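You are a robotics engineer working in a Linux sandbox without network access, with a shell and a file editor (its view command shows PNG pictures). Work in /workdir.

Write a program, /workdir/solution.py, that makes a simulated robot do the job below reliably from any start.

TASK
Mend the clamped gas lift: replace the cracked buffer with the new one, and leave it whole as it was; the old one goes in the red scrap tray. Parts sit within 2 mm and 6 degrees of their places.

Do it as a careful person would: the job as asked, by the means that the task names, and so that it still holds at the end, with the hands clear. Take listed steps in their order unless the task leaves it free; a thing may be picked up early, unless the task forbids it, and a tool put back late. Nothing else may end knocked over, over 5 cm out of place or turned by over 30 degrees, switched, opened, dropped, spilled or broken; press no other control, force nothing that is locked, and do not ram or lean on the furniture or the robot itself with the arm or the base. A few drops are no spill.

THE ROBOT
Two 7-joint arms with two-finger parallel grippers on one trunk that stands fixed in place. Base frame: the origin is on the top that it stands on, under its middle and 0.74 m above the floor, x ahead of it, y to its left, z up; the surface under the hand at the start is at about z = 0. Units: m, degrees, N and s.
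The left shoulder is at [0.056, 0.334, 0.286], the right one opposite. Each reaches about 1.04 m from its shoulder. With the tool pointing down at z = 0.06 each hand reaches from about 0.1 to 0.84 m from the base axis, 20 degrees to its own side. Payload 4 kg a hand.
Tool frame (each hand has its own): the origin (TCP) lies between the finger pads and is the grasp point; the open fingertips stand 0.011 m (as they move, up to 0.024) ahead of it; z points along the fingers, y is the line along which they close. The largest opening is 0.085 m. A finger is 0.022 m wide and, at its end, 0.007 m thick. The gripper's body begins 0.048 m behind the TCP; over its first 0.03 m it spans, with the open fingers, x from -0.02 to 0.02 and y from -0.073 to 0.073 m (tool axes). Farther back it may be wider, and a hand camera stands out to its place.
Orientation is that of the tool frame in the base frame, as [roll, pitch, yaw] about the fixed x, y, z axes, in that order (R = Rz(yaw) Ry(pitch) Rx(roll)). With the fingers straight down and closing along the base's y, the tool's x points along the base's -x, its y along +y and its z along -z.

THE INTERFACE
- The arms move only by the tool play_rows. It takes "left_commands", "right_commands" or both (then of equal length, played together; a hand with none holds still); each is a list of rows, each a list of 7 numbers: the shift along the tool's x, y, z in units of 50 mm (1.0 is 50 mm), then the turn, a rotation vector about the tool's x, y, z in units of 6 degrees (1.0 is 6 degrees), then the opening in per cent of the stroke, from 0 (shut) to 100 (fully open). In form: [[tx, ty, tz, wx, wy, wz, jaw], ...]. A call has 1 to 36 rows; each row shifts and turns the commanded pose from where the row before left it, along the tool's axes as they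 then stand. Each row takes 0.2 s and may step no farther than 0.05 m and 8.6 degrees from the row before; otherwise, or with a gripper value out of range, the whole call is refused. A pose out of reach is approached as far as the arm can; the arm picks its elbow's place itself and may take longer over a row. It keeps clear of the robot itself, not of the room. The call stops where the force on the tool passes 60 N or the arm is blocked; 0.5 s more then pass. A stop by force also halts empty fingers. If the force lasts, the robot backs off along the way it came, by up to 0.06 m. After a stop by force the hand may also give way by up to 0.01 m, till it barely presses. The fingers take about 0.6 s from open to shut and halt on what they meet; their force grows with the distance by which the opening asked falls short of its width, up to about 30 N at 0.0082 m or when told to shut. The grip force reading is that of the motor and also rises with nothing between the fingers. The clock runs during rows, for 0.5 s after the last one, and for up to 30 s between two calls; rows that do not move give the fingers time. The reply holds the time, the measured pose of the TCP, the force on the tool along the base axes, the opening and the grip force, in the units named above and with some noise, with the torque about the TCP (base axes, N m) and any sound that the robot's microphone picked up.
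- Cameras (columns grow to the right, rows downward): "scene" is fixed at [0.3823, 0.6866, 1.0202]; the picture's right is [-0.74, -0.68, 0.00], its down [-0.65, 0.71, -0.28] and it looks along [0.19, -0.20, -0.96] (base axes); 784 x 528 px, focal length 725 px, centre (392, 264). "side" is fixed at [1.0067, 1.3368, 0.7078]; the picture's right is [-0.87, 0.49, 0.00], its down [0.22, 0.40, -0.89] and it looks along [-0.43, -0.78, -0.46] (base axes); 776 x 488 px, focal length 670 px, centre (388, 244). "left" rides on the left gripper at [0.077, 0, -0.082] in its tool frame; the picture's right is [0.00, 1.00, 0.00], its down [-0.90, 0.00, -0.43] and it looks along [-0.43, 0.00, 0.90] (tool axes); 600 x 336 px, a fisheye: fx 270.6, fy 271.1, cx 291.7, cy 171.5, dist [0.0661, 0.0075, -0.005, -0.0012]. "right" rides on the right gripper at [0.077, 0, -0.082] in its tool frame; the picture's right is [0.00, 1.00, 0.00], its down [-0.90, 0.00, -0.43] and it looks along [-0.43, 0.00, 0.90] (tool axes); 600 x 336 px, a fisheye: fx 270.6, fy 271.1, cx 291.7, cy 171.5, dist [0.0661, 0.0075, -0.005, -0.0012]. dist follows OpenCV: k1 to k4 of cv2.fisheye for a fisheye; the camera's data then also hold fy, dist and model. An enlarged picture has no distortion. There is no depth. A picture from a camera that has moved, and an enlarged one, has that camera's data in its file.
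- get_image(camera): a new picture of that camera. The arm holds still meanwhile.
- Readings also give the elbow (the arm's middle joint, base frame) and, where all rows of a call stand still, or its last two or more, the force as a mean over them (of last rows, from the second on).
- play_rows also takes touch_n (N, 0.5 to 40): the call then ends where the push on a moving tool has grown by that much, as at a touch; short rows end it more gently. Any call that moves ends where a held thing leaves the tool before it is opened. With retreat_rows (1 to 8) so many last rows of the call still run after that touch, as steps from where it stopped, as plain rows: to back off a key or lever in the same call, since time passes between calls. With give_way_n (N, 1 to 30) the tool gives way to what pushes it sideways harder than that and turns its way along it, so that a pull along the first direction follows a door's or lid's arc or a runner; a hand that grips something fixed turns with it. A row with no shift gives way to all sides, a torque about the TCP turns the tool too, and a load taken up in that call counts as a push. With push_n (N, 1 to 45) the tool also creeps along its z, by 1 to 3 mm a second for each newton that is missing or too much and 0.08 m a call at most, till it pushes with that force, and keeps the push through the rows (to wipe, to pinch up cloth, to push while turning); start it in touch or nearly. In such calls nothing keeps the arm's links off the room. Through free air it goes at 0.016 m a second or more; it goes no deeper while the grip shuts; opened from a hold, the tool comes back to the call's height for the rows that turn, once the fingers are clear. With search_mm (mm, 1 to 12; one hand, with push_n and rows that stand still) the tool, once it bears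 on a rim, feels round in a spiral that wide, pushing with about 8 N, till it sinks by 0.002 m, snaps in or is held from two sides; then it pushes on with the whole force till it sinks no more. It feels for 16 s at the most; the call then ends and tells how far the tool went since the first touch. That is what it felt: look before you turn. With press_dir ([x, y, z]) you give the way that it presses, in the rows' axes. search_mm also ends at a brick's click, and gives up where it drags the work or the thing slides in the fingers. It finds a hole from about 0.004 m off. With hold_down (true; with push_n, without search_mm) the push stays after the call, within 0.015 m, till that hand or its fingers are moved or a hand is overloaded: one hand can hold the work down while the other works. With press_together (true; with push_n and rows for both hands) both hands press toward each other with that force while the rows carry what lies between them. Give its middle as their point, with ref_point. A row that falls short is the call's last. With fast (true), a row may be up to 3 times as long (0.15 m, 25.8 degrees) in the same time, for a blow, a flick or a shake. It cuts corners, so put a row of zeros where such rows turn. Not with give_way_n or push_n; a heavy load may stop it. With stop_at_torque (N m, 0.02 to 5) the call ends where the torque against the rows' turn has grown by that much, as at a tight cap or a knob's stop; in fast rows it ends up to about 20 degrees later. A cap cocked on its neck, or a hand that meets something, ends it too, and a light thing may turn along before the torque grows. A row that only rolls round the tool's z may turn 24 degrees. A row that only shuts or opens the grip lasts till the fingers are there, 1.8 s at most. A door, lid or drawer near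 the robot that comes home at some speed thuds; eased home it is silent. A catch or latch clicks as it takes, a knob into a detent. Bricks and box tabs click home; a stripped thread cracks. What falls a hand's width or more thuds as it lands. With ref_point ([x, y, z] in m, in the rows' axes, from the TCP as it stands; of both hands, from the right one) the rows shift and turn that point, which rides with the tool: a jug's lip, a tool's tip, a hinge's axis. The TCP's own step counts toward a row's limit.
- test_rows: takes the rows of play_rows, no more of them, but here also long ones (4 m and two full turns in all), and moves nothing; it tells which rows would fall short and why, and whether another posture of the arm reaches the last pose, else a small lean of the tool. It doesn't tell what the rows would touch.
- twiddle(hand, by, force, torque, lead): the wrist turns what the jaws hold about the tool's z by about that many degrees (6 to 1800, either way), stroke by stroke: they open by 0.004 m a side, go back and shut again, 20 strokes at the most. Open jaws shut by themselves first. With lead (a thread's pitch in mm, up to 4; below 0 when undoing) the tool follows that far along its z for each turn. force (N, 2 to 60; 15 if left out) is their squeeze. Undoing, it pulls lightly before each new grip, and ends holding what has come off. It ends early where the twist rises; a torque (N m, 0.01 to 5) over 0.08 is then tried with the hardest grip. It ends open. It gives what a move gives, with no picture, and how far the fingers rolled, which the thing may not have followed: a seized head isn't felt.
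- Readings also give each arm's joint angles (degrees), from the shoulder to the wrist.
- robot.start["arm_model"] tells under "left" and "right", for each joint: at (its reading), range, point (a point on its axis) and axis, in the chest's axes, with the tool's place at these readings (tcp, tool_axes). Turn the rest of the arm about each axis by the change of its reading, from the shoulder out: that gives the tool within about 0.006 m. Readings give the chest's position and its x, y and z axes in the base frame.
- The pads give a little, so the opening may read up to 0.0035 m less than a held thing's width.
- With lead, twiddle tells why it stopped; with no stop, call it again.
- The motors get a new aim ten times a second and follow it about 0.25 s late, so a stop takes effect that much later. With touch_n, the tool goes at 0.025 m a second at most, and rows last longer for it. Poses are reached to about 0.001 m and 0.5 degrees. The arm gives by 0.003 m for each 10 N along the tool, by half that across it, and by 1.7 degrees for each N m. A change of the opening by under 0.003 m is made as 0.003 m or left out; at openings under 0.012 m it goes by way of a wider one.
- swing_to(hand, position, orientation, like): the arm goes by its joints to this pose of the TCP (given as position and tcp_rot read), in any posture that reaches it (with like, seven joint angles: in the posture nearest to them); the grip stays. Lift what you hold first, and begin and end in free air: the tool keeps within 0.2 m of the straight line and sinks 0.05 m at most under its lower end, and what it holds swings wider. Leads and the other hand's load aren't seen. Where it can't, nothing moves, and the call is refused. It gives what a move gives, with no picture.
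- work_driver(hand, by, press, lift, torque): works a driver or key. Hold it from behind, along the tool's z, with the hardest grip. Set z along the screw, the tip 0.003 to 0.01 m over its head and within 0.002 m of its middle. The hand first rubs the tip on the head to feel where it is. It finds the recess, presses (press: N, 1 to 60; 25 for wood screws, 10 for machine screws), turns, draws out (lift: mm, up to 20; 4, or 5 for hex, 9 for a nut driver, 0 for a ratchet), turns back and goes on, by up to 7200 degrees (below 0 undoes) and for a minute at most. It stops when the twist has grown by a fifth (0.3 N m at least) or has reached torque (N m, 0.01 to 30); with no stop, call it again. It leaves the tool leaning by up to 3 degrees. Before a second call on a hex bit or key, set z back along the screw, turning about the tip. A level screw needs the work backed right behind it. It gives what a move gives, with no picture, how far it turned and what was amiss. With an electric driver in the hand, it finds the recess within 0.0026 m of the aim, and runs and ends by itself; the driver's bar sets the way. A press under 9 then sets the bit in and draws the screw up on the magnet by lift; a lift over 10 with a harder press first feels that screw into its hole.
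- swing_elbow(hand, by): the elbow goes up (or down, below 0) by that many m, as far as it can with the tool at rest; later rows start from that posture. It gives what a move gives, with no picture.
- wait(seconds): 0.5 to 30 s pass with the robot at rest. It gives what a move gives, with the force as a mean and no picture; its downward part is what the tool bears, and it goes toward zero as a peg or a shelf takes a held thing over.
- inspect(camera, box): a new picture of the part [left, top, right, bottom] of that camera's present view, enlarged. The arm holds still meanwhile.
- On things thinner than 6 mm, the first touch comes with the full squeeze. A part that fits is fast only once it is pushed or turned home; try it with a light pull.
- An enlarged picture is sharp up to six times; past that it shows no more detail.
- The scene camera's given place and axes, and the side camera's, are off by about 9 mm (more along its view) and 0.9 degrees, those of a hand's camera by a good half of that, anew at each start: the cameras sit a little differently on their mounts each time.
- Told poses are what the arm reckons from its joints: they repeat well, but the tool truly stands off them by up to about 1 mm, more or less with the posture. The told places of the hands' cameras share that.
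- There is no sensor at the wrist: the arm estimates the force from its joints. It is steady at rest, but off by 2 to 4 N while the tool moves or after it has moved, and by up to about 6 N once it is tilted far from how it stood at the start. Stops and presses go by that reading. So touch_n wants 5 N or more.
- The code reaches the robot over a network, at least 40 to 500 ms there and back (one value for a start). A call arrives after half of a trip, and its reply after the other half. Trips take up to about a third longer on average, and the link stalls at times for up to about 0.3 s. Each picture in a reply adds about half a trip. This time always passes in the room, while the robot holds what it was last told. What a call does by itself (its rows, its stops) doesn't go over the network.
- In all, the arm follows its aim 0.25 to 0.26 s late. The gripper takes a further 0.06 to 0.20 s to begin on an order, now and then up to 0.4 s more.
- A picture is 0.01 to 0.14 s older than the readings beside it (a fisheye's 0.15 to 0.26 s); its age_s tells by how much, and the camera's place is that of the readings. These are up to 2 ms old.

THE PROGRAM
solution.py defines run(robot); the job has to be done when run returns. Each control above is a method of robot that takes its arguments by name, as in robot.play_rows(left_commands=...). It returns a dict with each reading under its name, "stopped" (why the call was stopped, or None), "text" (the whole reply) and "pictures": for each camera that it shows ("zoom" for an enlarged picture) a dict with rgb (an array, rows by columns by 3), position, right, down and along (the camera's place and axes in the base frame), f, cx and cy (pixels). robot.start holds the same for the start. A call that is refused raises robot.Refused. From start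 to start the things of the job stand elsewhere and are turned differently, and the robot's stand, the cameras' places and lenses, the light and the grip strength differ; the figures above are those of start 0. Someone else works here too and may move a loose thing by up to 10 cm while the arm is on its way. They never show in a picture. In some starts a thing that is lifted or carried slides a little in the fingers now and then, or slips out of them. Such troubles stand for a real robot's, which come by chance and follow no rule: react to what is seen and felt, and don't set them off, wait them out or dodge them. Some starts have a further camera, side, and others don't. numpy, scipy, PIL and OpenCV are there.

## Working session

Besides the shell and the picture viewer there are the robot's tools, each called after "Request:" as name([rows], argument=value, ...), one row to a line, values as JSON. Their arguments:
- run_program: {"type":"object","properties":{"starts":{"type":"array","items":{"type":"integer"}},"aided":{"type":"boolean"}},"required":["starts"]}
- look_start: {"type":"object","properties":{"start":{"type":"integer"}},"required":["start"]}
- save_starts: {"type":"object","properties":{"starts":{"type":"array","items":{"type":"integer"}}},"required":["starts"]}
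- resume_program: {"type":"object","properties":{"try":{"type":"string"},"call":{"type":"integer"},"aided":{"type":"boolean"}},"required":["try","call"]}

Start 0 reads:
clock: 0.0
left_position: [0.3138, 0.4436, 0.3992]
left_tcp_rot: [-180.0, 0.0, -180.0]
left_force: [0.0, 0.0, 0.0]
left_ft_torque: [0.0, 0.0, 0.0]
left_gripper_width: 0.0851
left_grasp_force: 0.1
left_joint angles: [-44.6, -4.7, -17.9, 93.8, -1.5, 90.7, -153.3]
left_elbow: [0.03, 0.3081, 0.7051]
right_position: [0.3735, 0.0407, 0.356]
right_tcp_rot: [-180.0, 0.0, 180.0]
right_force: [0.0, 0.0, 0.0]
right_ft_torque: [0.0, 0.0, 0.0]
right_gripper_width: 0.0851
right_grasp_force: 0.0
right_joint angles: [50.5, 24.0, 1.5, 66.9, -0.7, 89.2, 130.9]
right_elbow: [0.1731, -0.2013, 0.67]
chest position: [0.0, -0.0001, 0.2857]
chest axes: [[1.0, -0.0002, 0.0], [0.0002, 1.0, 0.0], [0.0, 0.0, 1.0]]
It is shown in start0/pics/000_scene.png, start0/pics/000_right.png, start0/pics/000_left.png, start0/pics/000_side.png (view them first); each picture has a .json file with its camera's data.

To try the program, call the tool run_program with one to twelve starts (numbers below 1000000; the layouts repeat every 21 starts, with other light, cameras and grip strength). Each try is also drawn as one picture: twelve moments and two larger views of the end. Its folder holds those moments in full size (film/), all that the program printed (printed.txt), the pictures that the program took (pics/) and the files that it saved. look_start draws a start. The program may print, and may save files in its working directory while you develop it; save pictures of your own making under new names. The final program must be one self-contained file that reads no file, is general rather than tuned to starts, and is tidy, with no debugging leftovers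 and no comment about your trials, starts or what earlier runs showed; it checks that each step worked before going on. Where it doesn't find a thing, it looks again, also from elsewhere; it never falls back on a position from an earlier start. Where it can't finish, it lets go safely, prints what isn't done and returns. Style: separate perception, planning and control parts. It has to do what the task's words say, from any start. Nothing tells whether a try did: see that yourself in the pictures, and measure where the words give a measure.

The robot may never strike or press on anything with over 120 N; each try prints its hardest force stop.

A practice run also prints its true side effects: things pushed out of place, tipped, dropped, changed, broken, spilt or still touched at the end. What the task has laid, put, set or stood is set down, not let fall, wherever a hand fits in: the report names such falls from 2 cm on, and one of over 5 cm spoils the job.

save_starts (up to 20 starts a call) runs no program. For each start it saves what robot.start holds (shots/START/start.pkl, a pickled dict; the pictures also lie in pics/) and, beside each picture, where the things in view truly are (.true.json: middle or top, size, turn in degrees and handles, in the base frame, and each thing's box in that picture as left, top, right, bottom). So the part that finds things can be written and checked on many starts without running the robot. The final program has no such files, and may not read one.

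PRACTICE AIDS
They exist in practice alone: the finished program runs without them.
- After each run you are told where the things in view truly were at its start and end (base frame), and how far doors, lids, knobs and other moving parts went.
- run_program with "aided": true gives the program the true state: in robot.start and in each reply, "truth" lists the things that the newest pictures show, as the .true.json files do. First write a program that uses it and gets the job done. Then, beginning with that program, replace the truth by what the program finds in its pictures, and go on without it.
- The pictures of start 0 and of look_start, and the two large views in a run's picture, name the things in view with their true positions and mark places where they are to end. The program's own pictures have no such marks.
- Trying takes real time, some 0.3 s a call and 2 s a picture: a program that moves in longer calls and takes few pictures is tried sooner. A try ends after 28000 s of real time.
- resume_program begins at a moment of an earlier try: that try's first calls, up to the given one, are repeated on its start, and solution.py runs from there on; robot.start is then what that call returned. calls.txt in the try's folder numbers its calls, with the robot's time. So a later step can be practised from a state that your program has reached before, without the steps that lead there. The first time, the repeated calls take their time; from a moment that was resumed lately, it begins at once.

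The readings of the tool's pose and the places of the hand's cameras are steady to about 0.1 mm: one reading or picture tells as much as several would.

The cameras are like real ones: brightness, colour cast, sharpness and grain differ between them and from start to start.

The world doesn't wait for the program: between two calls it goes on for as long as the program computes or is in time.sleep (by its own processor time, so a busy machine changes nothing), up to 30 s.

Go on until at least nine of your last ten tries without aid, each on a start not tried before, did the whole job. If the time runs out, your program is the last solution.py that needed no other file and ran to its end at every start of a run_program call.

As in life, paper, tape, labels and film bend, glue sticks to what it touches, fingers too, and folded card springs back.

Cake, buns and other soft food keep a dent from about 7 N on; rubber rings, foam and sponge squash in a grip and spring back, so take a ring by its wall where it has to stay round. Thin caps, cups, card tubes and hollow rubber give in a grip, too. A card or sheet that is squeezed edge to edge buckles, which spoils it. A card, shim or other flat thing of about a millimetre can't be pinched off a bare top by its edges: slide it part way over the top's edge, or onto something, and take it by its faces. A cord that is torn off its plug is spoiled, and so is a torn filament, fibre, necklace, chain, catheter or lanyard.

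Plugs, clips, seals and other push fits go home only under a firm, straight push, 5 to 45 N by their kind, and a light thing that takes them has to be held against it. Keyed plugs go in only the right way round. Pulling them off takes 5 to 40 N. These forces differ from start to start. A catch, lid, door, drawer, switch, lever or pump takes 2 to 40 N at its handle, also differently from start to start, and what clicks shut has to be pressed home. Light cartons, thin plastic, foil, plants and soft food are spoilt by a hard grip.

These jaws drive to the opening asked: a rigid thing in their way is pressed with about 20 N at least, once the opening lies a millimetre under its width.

```bash
cd /workdir; ls -laR . | head -60; for f in start0/pics/*.json; do echo $f; cat $f; echo; done; nproc; free -g; python3 -V
```

```text
.:
total 16
drwxr-xr-x  4 agent agent 4096 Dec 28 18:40 .
drwxr-xr-x 22 root  root  4096 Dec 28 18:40 ..
drwxr-xr-x  2 agent agent 4096 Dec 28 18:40 pics
drwxr-xr-x  3 agent agent 4096 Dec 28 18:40 start0

./pics:
total 8
drwxr-xr-x 2 agent agent 4096 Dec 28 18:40 .
drwxr-xr-x 4 agent agent 4096 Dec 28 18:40 ..

./start0:
total 12
drwxr-xr-x 3 agent agent 4096 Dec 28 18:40 .
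drwxr-xr-x 4 agent agent 4096 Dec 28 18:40 ..
drwxr-xr-x 2 agent agent 4096 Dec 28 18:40 pics

./start0/pics:
total 1640
drwxr-xr-x 2 agent agent   4096 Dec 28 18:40 .
drwxr-xr-x 3 agent agent   4096 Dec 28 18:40 ..
-rw-r--r-- 1 agent agent    271 Jan  1  1970 000_left.json
-rw-r--r-- 1 agent agent 239642 Jan  1  1970 000_left.png
-rw-r--r-- 1 agent agent    270 Jan  1  1970 000_right.json
-rw-r--r-- 1 agent agent 264887 Jan  1  1970 000_right.png
-rw-r--r-- 1 agent agent    198 Jan  1  1970 000_scene.json
-rw-r--r-- 1 agent agent 636017 Jan  1  1970 000_scene.png
-rw-r--r-- 1 agent agent    198 Jan  1  1970 000_side.json
-rw-r--r-- 1 agent agent 505826 Jan  1  1970 000_side.png
start0/pics/000_left.json
{"position": [0.2355, 0.444, 0.4808], "right": [0.0012, 1.0, 0.0004], "down": [0.9032, -0.0013, 0.4292], "along": [0.4292, -0.0002, -0.9032], "f": 270.6, "cx": 291.7, "cy": 171.5, "fy": 271.1, "dist": [0.0661, 0.0075, -0.005, -0.0012], "model": "fisheye", "age_s": 0.231}
start0/pics/000_right.json
{"position": [0.2969, 0.0406, 0.4364], "right": [0.0012, 1.0, 0.002], "down": [0.9032, -0.0019, 0.4291], "along": [0.4291, 0.0013, -0.9032], "f": 270.6, "cx": 291.7, "cy": 171.5, "fy": 271.1, "dist": [0.0661, 0.0075, -0.005, -0.0012], "model": "fisheye", "age_s": 0.205}
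start0/pics/000_scene.json
{"position": [0.3823, 0.6866, 1.0202], "right": [-0.7376, -0.6753, 0.0], "down": [-0.649, 0.7089, -0.2761], "along": [0.1865, -0.2037, -0.9611], "f": 725.3, "cx": 392.0, "cy": 264.0, "age_s": 0.054}
start0/pics/000_side.json
{"position": [1.0067, 1.3368, 0.7078], "right": [-0.8734, 0.4869, 0.0], "down": [0.2221, 0.3984, -0.8899], "along": [-0.4333, -0.7773, -0.4561], "f": 670.4, "cx": 388.0, "cy": 244.0, "age_s": 0.102}
2
               total        used        free      shared  buff/cache   available
Mem:               3           0           3           0           0           3
Swap:              0           0           0
Python 3.13.15
```

View /workdir/start0/pics/000_scene.png

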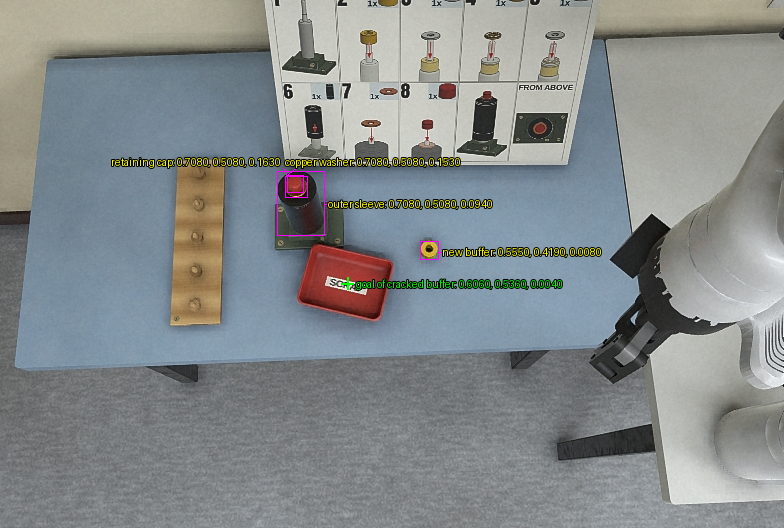

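View /workdir/start0/pics/000_right.png

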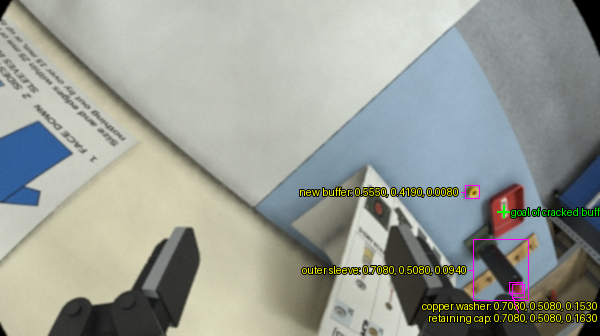

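View /workdir/start0/pics/000_left.png

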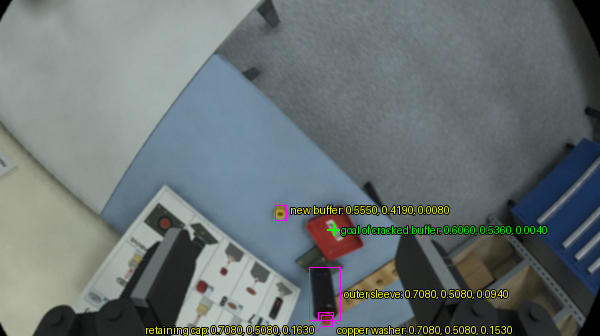

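View /workdir/start0/pics/000_side.png

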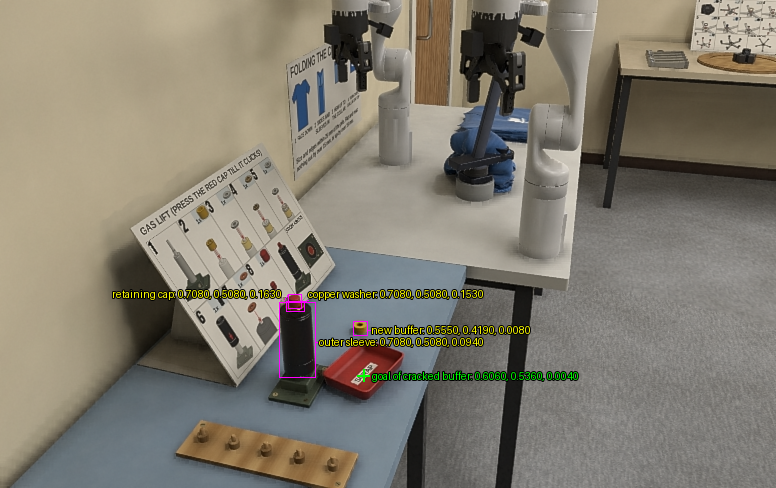

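Request:
save_starts(starts=[0,1,2,3,4,5,6,7,8,9,10,11,12,13,14,15,16,17,18,19])

```text
shots/0: start.pkl, pics/000_scene.true.json, pics/000_right.true.json, pics/000_left.true.json, pics/000_side.true.json
shots/1: start.pkl, pics/000_scene.true.json, pics/000_right.true.json, pics/000_left.true.json, pics/000_side.true.json
shots/2: start.pkl, pics/000_scene.true.json, pics/000_right.true.json, pics/000_left.true.json, pics/000_side.true.json
shots/3: start.pkl, pics/000_scene.true.json, pics/000_right.true.json, pics/000_left.true.json, pics/000_side.true.json
shots/4: start.pkl, pics/000_scene.true.json, pics/000_right.true.json, pics/000_left.true.json, pics/000_side.true.json
shots/5: start.pkl, pics/000_scene.true.json, pics/000_right.true.json, pics/000_left.true.json, pics/000_side.true.json
shots/6: start.pkl, pics/000_scene.true.json, pics/000_right.true.json, pics/000_left.true.json, pics/000_side.true.json
shots/7: start.pkl, pics/000_scene.true.json, pics/000_right.true.json, pics/000_left.true.json, pics/000_side.true.json
shots/8: start.pkl, pics/000_scene.true.json, pics/000_right.true.json, pics/000_left.true.json, pics/000_side.true.json
shots/9: start.pkl, pics/000_scene.true.json, pics/000_right.true.json, pics/000_left.true.json, pics/000_side.true.json
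shots/10: start.pkl, pics/000_scene.true.json, pics/000_right.true.json, pics/000_left.true.json, pics/000_side.true.json
shots/11: start.pkl, pics/000_scene.true.json, pics/000_right.true.json, pics/000_left.true.json, pics/000_side.true.json
shots/12: start.pkl, pics/000_scene.true.json, pics/000_right.true.json, pics/000_left.true.json, pics/000_side.true.json
shots/13: start.pkl, pics/000_scene.true.json, pics/000_right.true.json, pics/000_left.true.json, pics/000_side.true.json
shots/14: start.pkl, pics/000_scene.true.json, pics/000_right.true.json, pics/000_left.true.json, pics/000_side.true.json
shots/15: start.pkl, pics/000_scene.true.json, pics/000_right.true.json, pics/000_left.true.json, pics/000_side.true.json
shots/16: start.pkl, pics/000_scene.true.json, pics/000_right.true.json, pics/000_left.true.json, pics/000_side.true.json
shots/17: start.pkl, pics/000_scene.true.json, pics/000_right.true.json, pics/000_left.true.json, pics/000_side.true.json
shots/18: start.pkl, pics/000_scene.true.json, pics/000_right.true.json, pics/000_left.true.json, pics/000_side.true.json
shots/19: start.pkl, pics/000_scene.true.json, pics/000_right.true.json, pics/000_left.true.json, pics/000_side.true.json
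```

```bash
cd /workdir; cat > solution.py <<'EOF'
import numpy as np
def run(robot):
    s = robot.start
    for k,v in s.items():
        if k not in ('pictures',):
            print(k, v)
    print([m for m in dir(robot) if not m.startswith('_')])
    for cam, box in [('side',[120,130,340,400]),('side',[130,200,230,300]),('side',[180,170,280,270]),('side',[220,140,320,240]),('side',[170,280,280,390]),('side',[240,220,340,320]),('side',[250,280,350,410]),
                     ('scene',[260,0,600,170]),('scene',[260,0,400,90]),('scene',[390,0,530,90]),('scene',[480,0,620,90]),('scene',[270,80,410,170]),('scene',[390,80,580,170]),('scene',[250,160,370,260]),('scene',[400,220,460,280]),('scene',[150,160,250,330])]:
        r = robot.inspect(camera=cam, box=box)
        print(r['text'])
        print({k:(v if k!='rgb' else v.shape) for k,v in r['pictures']['zoom'].items()})
EOF
```

```text
(no output)
```

Request:
run_program(starts=[0], aided=true)

```text
start 0: the program ran to its end; ended at 5 s after 16 calls; force stops 0; side effects: none; picture: runs/002_start0/film.png
truly, at the start (base frame, m): new buffer middle [0.555, 0.419, 0.008], turned 96.0 degrees; outer sleeve middle [0.708, 0.508, 0.094], turned -135.0 degrees; copper washer middle [0.708, 0.508, 0.153], turned -135.0 degrees; retaining cap middle [0.708, 0.508, 0.163], turned -135.0 degrees; scrap tray top [0.606, 0.536, 0.004], turned -151.0 degrees
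truly, at the end (base frame, m): new buffer middle [0.555, 0.419, 0.008], turned 96.0 degrees; outer sleeve middle [0.708, 0.508, 0.094], turned -135.0 degrees; copper washer middle [0.708, 0.508, 0.153], turned -135.0 degrees; retaining cap middle [0.708, 0.508, 0.163], turned -135.0 degrees; scrap tray top [0.606, 0.536, 0.004], turned -151.0 degrees
': 1672.5, 'cx': 304.4, 'cy': 608.8, 'age_s': 0.072, 'rgb': (528, 784, 3)}
5.60 times; it has an f, cx and cy of its own
{'position': array([0.3823, 0.6866, 1.0202]), 'right': array([-0.7376, -0.6753,  0.    ]), 'down': array([-0.649 ,  0.7089, -0.2761]), 'along': array([ 0.1865, -0.2037, -0.9611]), 'f': 4061.9, 'cx': 739.2, 'cy': 1478.4, 'age_s': 0.067, 'rgb': (528, 784, 3)}
5.60 times; it has an f, cx and cy of its own
{'position': array([0.3823, 0.6866, 1.0202]), 'right': array([-0.7376, -0.6753,  0.    ]), 'down': array([-0.649 ,  0.7089, -0.2761]), 'along': array([ 0.1865, -0.2037, -0.9611]), 'f': 4061.9, 'cx': 11.2, 'cy': 1478.4, 'age_s': 0.042, 'rgb': (528, 784, 3)}
5.60 times; it has an f, cx and cy of its own
{'position': array([0.3823, 0.6866, 1.0202]), 'right': array([-0.7376, -0.6753,  0.    ]), 'down': array([-0.649 ,  0.7089, -0.2761]), 'along': array([ 0.1865, -0.2037, -0.9611]), 'f': 4061.9, 'cx': -492.8, 'cy': 1478.4, 'age_s': 0.037, 'rgb': (528, 784, 3)}
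5.60 times; it has an f, cx and cy of its own
{'position': array([0.3823, 0.6866, 1.0202]), 'right': array([-0.7376, -0.6753,  0.    ]), 'down': array([-0.649 ,  0.7089, -0.2761]), 'along': array([ 0.1865, -0.2037, -0.9611]), 'f': 4061.9, 'cx': 683.2, 'cy': 1042.4, 'age_s': 0.042, 'rgb': (528, 784, 3)}
4.13 times; it has an f, cx and cy of its own
{'position': array([0.3823, 0.6866, 1.0202]), 'right': array([-0.7376, -0.6753,  0.    ]), 'down': array([-0.649 ,  0.7089, -0.2761]), 'along': array([ 0.1865, -0.2037, -0.9611]), 'f': 2993.0, 'cx': 8.3, 'cy': 837.6, 'age_s': 0.094, 'rgb': (528, 784, 3)}
5.28 times; it has an f, cx and cy of its own
{'position': array([0.3823, 0.6866, 1.0202]), 'right': array([-0.7376, -0.6753,  0.    ]), 'down': array([-0.649 ,  0.7089, -0.2761]), 'along': array([ 0.1865, -0.2037, -0.9611]), 'f': 3829.8, 'cx': 825.0, 'cy': 549.1, 'age_s': 0.079, 'rgb': (528, 784, 3)}
8.80 times; it has an f, cx and cy of its own
{'position': array([0.3823, 0.6866, 1.0202]), 'right': array([-0.7376, -0.6753,  0.    ]), 'down': array([-0.649 ,  0.7089, -0.2761]), 'along': array([ 0.1865, -0.2037, -0.9611]), 'f': 6382.9, 'cx': 57.6, 'cy': 387.2, 'age_s': 0.094, 'rgb': (528, 784, 3)}
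3.11 times; it has an f, cx and cy of its own
{'position': array([0.3823, 0.6866, 1.0202]), 'right': array([-0.7376, -0.6753,  0.    ]), 'down': array([-0.649 ,  0.7089, -0.2761]), 'along': array([ 0.1865, -0.2037, -0.9611]), 'f': 2252.8, 'cx': 988.3, 'cy': 323.0, 'age_s': 0.042, 'rgb': (528, 784, 3)}
```

```bash
cd /workdir; ls -R runs/002_start0 | head -80; head -c 5000 runs/002_start0/printed.txt; cat runs/002_start0/calls.txt; cat shots/0/pics/000_scene.true.json
```

```text
runs/002_start0:
calls.txt
film
film.png
pics
printed.txt
solution.py

runs/002_start0/film:
00_0s.png
01_0s.png
02_0s.png
03_5s.png
04_5s.png
05_5s.png
06_5s.png
07_5s.png
08_5s.png
09_5s.png
10_5s.png
11_5s.png

runs/002_start0/pics:
000_left.json
000_left.png
000_right.json
000_right.png
000_scene.json
000_scene.png
000_side.json
000_side.png
001_zoom.json
001_zoom.png
002_zoom.json
002_zoom.png
003_zoom.json
003_zoom.png
004_zoom.json
004_zoom.png
005_zoom.json
005_zoom.png
006_zoom.json
006_zoom.png
007_zoom.json
007_zoom.png
008_zoom.json
008_zoom.png
009_zoom.json
009_zoom.png
010_zoom.json
010_zoom.png
011_zoom.json
011_zoom.png
012_zoom.json
012_zoom.png
013_zoom.json
013_zoom.png
014_zoom.json
014_zoom.png
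015_zoom.json
015_zoom.png
016_zoom.json
016_zoom.png
stopped None
text clock: 0.0
left_position: [0.3138, 0.4436, 0.3992]
left_tcp_rot: [-180.0, 0.0, -180.0]
left_force: [0.0, 0.0, 0.0]
left_ft_torque: [0.0, 0.0, 0.0]
left_gripper_width: 0.0851
left_grasp_force: 0.1
left_joint angles: [-44.6, -4.7, -17.9, 93.8, -1.5, 90.7, -153.3]
left_elbow: [0.03, 0.3081, 0.7051]
right_position: [0.3735, 0.0407, 0.356]
right_tcp_rot: [-180.0, 0.0, 180.0]
right_force: [0.0, 0.0, 0.0]
right_ft_torque: [0.0, 0.0, 0.0]
right_gripper_width: 0.0851
right_grasp_force: 0.0
right_joint angles: [50.5, 24.0, 1.5, 66.9, -0.7, 89.2, 130.9]
right_elbow: [0.1731, -0.2013, 0.67]
chest position: [0.0, -0.0001, 0.2857]
chest axes: [[1.0, -0.0002, 0.0], [0.0002, 1.0, 0.0], [0.0, 0.0, 1.0]]
clock 0.0
left_position [0.3138, 0.4436, 0.3992]
left_tcp_rot [-180.0, 0.0, -180.0]
left_force [0.0, 0.0, 0.0]
left_ft_torque [0.0, 0.0, 0.0]
left_gripper_width 0.0851
left_grasp_force 0.1
left_joint angles [-44.6, -4.7, -17.9, 93.8, -1.5, 90.7, -153.3]
left_elbow [0.03, 0.3081, 0.7051]
right_position [0.3735, 0.0407, 0.356]
right_tcp_rot [-180.0, 0.0, 180.0]
right_force [0.0, 0.0, 0.0]
right_ft_torque [0.0, 0.0, 0.0]
right_gripper_width 0.0851
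right_grasp_force 0.0
right_joint angles [50.5, 24.0, 1.5, 66.9, -0.7, 89.2, 130.9]
right_elbow [0.1731, -0.2013, 0.67]
chest position [0.0, -0.0001, 0.2857]
chest axes [[1.0, -0.0002, 0.0], [0.0002, 1.0, 0.0], [0.0, 0.0, 1.0]]
truth [{'name': 'new buffer', 'centre': [0.555, 0.419, 0.008], 'size': [0.024, 0.024, 0.015], 'yaw': 96.0, 'tilt': 0, 'foot_top_z': [0.0, 0.015]}, {'name': 'outer sleeve', 'centre': [0.708, 0.508, 0.094], 'size': [0.05, 0.05, 0.115], 'yaw': -135.0, 'tilt': 0, 'foot_top_z': [0.037, 0.152]}, {'name': 'copper washer', 'centre': [0.708, 0.508, 0.153], 'size': [0.028, 0.028, 0.002], 'yaw': -135.0, 'tilt': 0, 'foot_top_z': [0.152, 0.154]}, {'name': 'retaining cap', 'centre': [0.708, 0.508, 0.163], 'size': [0.018, 0.018, 0.014], 'yaw': -135.0, 'tilt': 0, 'foot_top_z': [0.155, 0.17]}, {'name': 'scrap tray', 'top': [0.606, 0.536, 0.004], 'size': [0.106, 0.076], 'yaw': -151.0}]
arm_model {'left': {'at': [-44.61, -4.72, -17.94, 93.8, -1.45, 90.71, -153.31], 'range': [[-175.0, 175.0], [-126.0, 126.0], [-175.0, 175.0], [2.0, 145.0], [-175.0, 175.0], [-117.0, 117.0], [-175.0, 175.0]], 'point': [[0.06, 0.33, -0.1283], [0.0562, 0.3338, 0.0], [0.0394, 0.3262, 0.2097], [0.03, 0.3084, 0.4192], [0.219, 0.3963, 0.4216], [0.3137, 0.4438, 0.4228], [0.3138, 0.4436, 0.2554]], 'axis': [[0.0, 0.0, -1.0], [-0.7023, 0.7119, 0.0], [-0.0585, -0.0577, 0.9966], [-0.4495, 0.8929, 0.0253], [0.8933, 0.4493, 0.012], [-0.4494, 0.8934, 0.0], [-0.0004, -0.0002, -1.0]], 'slides': [False, False, False, False, False, False, False], 'tcp': [0.3137, 0.4436, 0.1133], 'tool_axes': [[-1.0, -0.0002, 0.0004], [-0.0002, 1.0, -0.0002], [-0.0004, -0.0002, -1.0]]}, 'right': {'at': [50.46, 23.98, 1.5, 66.86, -0.67, 89.16, 130.92], 'range': [[-175.0, 175.0], [-126.0, 126.0], [-175.0, 175.0], [2.0, 145.0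], [-175.0, 175.0], [-117.0, 117.0], [-175.0, 175.0]], 'point': [[0.06, -0.33, -0.1283], [0.0641, -0.3334, 0.0], [0.1235, -0.2715, 0.1923], [0.1731, -0.2014, 0.3844], [0.3048, -0.0398, 0.3813], [0.374, 0.0404, 0.3798], [0.3737, 0.0407, 0.2123]], 'axis': [[0.0, 0.0, 1.0], [-0.7712, 0.6366, 0.0], [-0.2587, -0.3134, -0.9137], [-0.7558, 0.6548, -0.0106], [-0.6549, -0.7556, 0.0145], [-0.7557, 0.6549, 0.0011], [0.0008, -0.0008, 1.0]], 'slides': [False, False, False, False, False, False, False], 'tcp': [0.3736, 0.0408, 0.0703], 'tool_axes': [[-1.0, 0.0, 0.0008], [0.0, 1.0, 0.0008], [-0.0008, 0.0008, -1.0]]}}
['Refused', 'start']
1.81 times; it has an f, cx and cy of its own
{'position': array([1.0067, 1.3368, 0.7078]), 'right': array([-0.8734,  0.4869,  0.    ]), 'down': array([ 0.2221,  0.3984, -0.8899]), 'along': array([-0.4333, -0.7773, -0.4561]), 'f': 1211.7, 'cx': 673.6, 'cy': 206.0, 'age_s': 0.041, 'rgb': (488, 776, 3)}
4.88 times; it has an f, cx and cy of its own
{'position': array([1.0067, 1.3368, 0.7078]), 'right': array([-0.8734,  0.4869,  0.    ]), 'down': array([ 0.2221,  0.3984, -0.8899]), 'along': array([-0.4333, -0.7773, -0.4561]), 'f': 3271.5, 'cx': 1403.0, 'cy': 214.7, 'age_s': 0.046, 'rgb': (488, 776, 3)}
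4.88 times; it has an f, cx and cy of its own
{'position': array([1.0067, 1.3368, 0.7078]), 'right': array([-0.8734,  0.4869,  0.    ]), 'down': array([ 0.2221,  0.3984, -0.8899]), 'along': array([-0.4333, -0.7773, -0.4561]), 'f': 3271.5, 'cx': 1159.0, 'cy': 361.1, 'age_s': 0.088, 'rgb': (488, 776, 3)}
4.88 times; it has an f, cx and cy of its own
{'position': array([1.0067, 1.3368, 0.7078]), 'right': array([-0.8734,  0.4869,  0.    ]), 'down': array([ 0.2221,  0.3984, -0.8899]), 'along': array([-0.4333, -0.7773, -0.4561]), 'f': 3271.5, 'cx': 963.8, 'cy': 507.5, 'age_s': 0.083, 'rgb': (488, 776, 3)}
4.44 times; it has an f, cx and cy of its own
{'position': array([1.0067, 1.3368, 0.7078]), 'right': array([-0.8734,  0.4869,  0.    ]), 'down': array([ 0.2221,  0.3984, -0.8899]), 'along': a1 0.1 s inspect
2 0.5 s inspect
3 0.8 s inspect
4 1.1 s inspect
5 1.4 s inspect
6 1.8 s inspect
7 2.1 s inspect
8 2.4 s inspect
9 2.8 s inspect
10 3.1 s inspect
11 3.4 s inspect
12 3.7 s inspect
13 4.1 s inspect
14 4.4 s inspect
15 4.7 s inspect
16 5.1 s inspect
{"time_s": 0.0, "things": [{"name": "new buffer", "centre": [0.555, 0.419, 0.008], "size": [0.024, 0.024, 0.015], "yaw": 96.0, "tilt": 0, "foot_top_z": [0.0, 0.015], "box": [420, 241, 438, 259]}, {"name": "outer sleeve", "centre": [0.708, 0.508, 0.094], "size": [0.05, 0.05, 0.115], "yaw": -135.0, "tilt": 0, "foot_top_z": [0.037, 0.152], "box": [277, 171, 324, 235]}, {"name": "copper washer", "centre": [0.708, 0.508, 0.153], "size": [0.028, 0.028, 0.002], "yaw": -135.0, "tilt": 0, "foot_top_z": [0.152, 0.154], "box": [285, 176, 307, 197]}, {"name": "retaining cap", "centre": [0.708, 0.508, 0.163], "size": [0.018, 0.018, 0.014], "yaw": -135.0, "tilt": 0, "foot_top_z": [0.155, 0.17], "box": [287, 175, 303, 192]}, {"name": "scrap tray",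 "top": [0.606, 0.536, 0.004], "size": [0.106, 0.076], "yaw": -151.0}]}
```

```bash
cd /workdir; mkdir -p tmp; cat > mont.py <<'EOF'
import sys
from PIL import Image, ImageDraw
def mont(files, out, cols=2, scale=1.0, label=True):
    ims=[Image.open(f).convert('RGB') for f in files]
    ims=[i.resize((int(i.width*scale),int(i.height*scale)),Image.LANCZOS) for i in ims]
    w=max(i.width for i in ims);h=max(i.height for i in ims)
    rows=(len(ims)+cols-1)//cols
    M=Image.new('RGB',(w*cols,h*rows))
    d=ImageDraw.Draw(M)
    for k,i in enumerate(ims):
        M.paste(i,((k%cols)*w,(k//cols)*h))
        if label: d.text(((k%cols)*w+3,(k//cols)*h+3),'/'.join(files[k].split('/')[-3:]),fill=(255,0,255))
    M.save(out)
if __name__=='__main__':
    mont(sys.argv[4:],sys.argv[1],int(sys.argv[2]),float(sys.argv[3]))
EOF
P=runs/002_start0/pics
python3 mont.py tmp/a.png 2 1 $P/00[1-7]_zoom.png; python3 mont.py tmp/b.png 2 1 $P/008_zoom.png $P/009_zoom.png $P/01[0-3]_zoom.png;  python3 mont.py tmp/c.png 2 1 $P/01[4-6]_zoom.png
```

```text
(no output)
```

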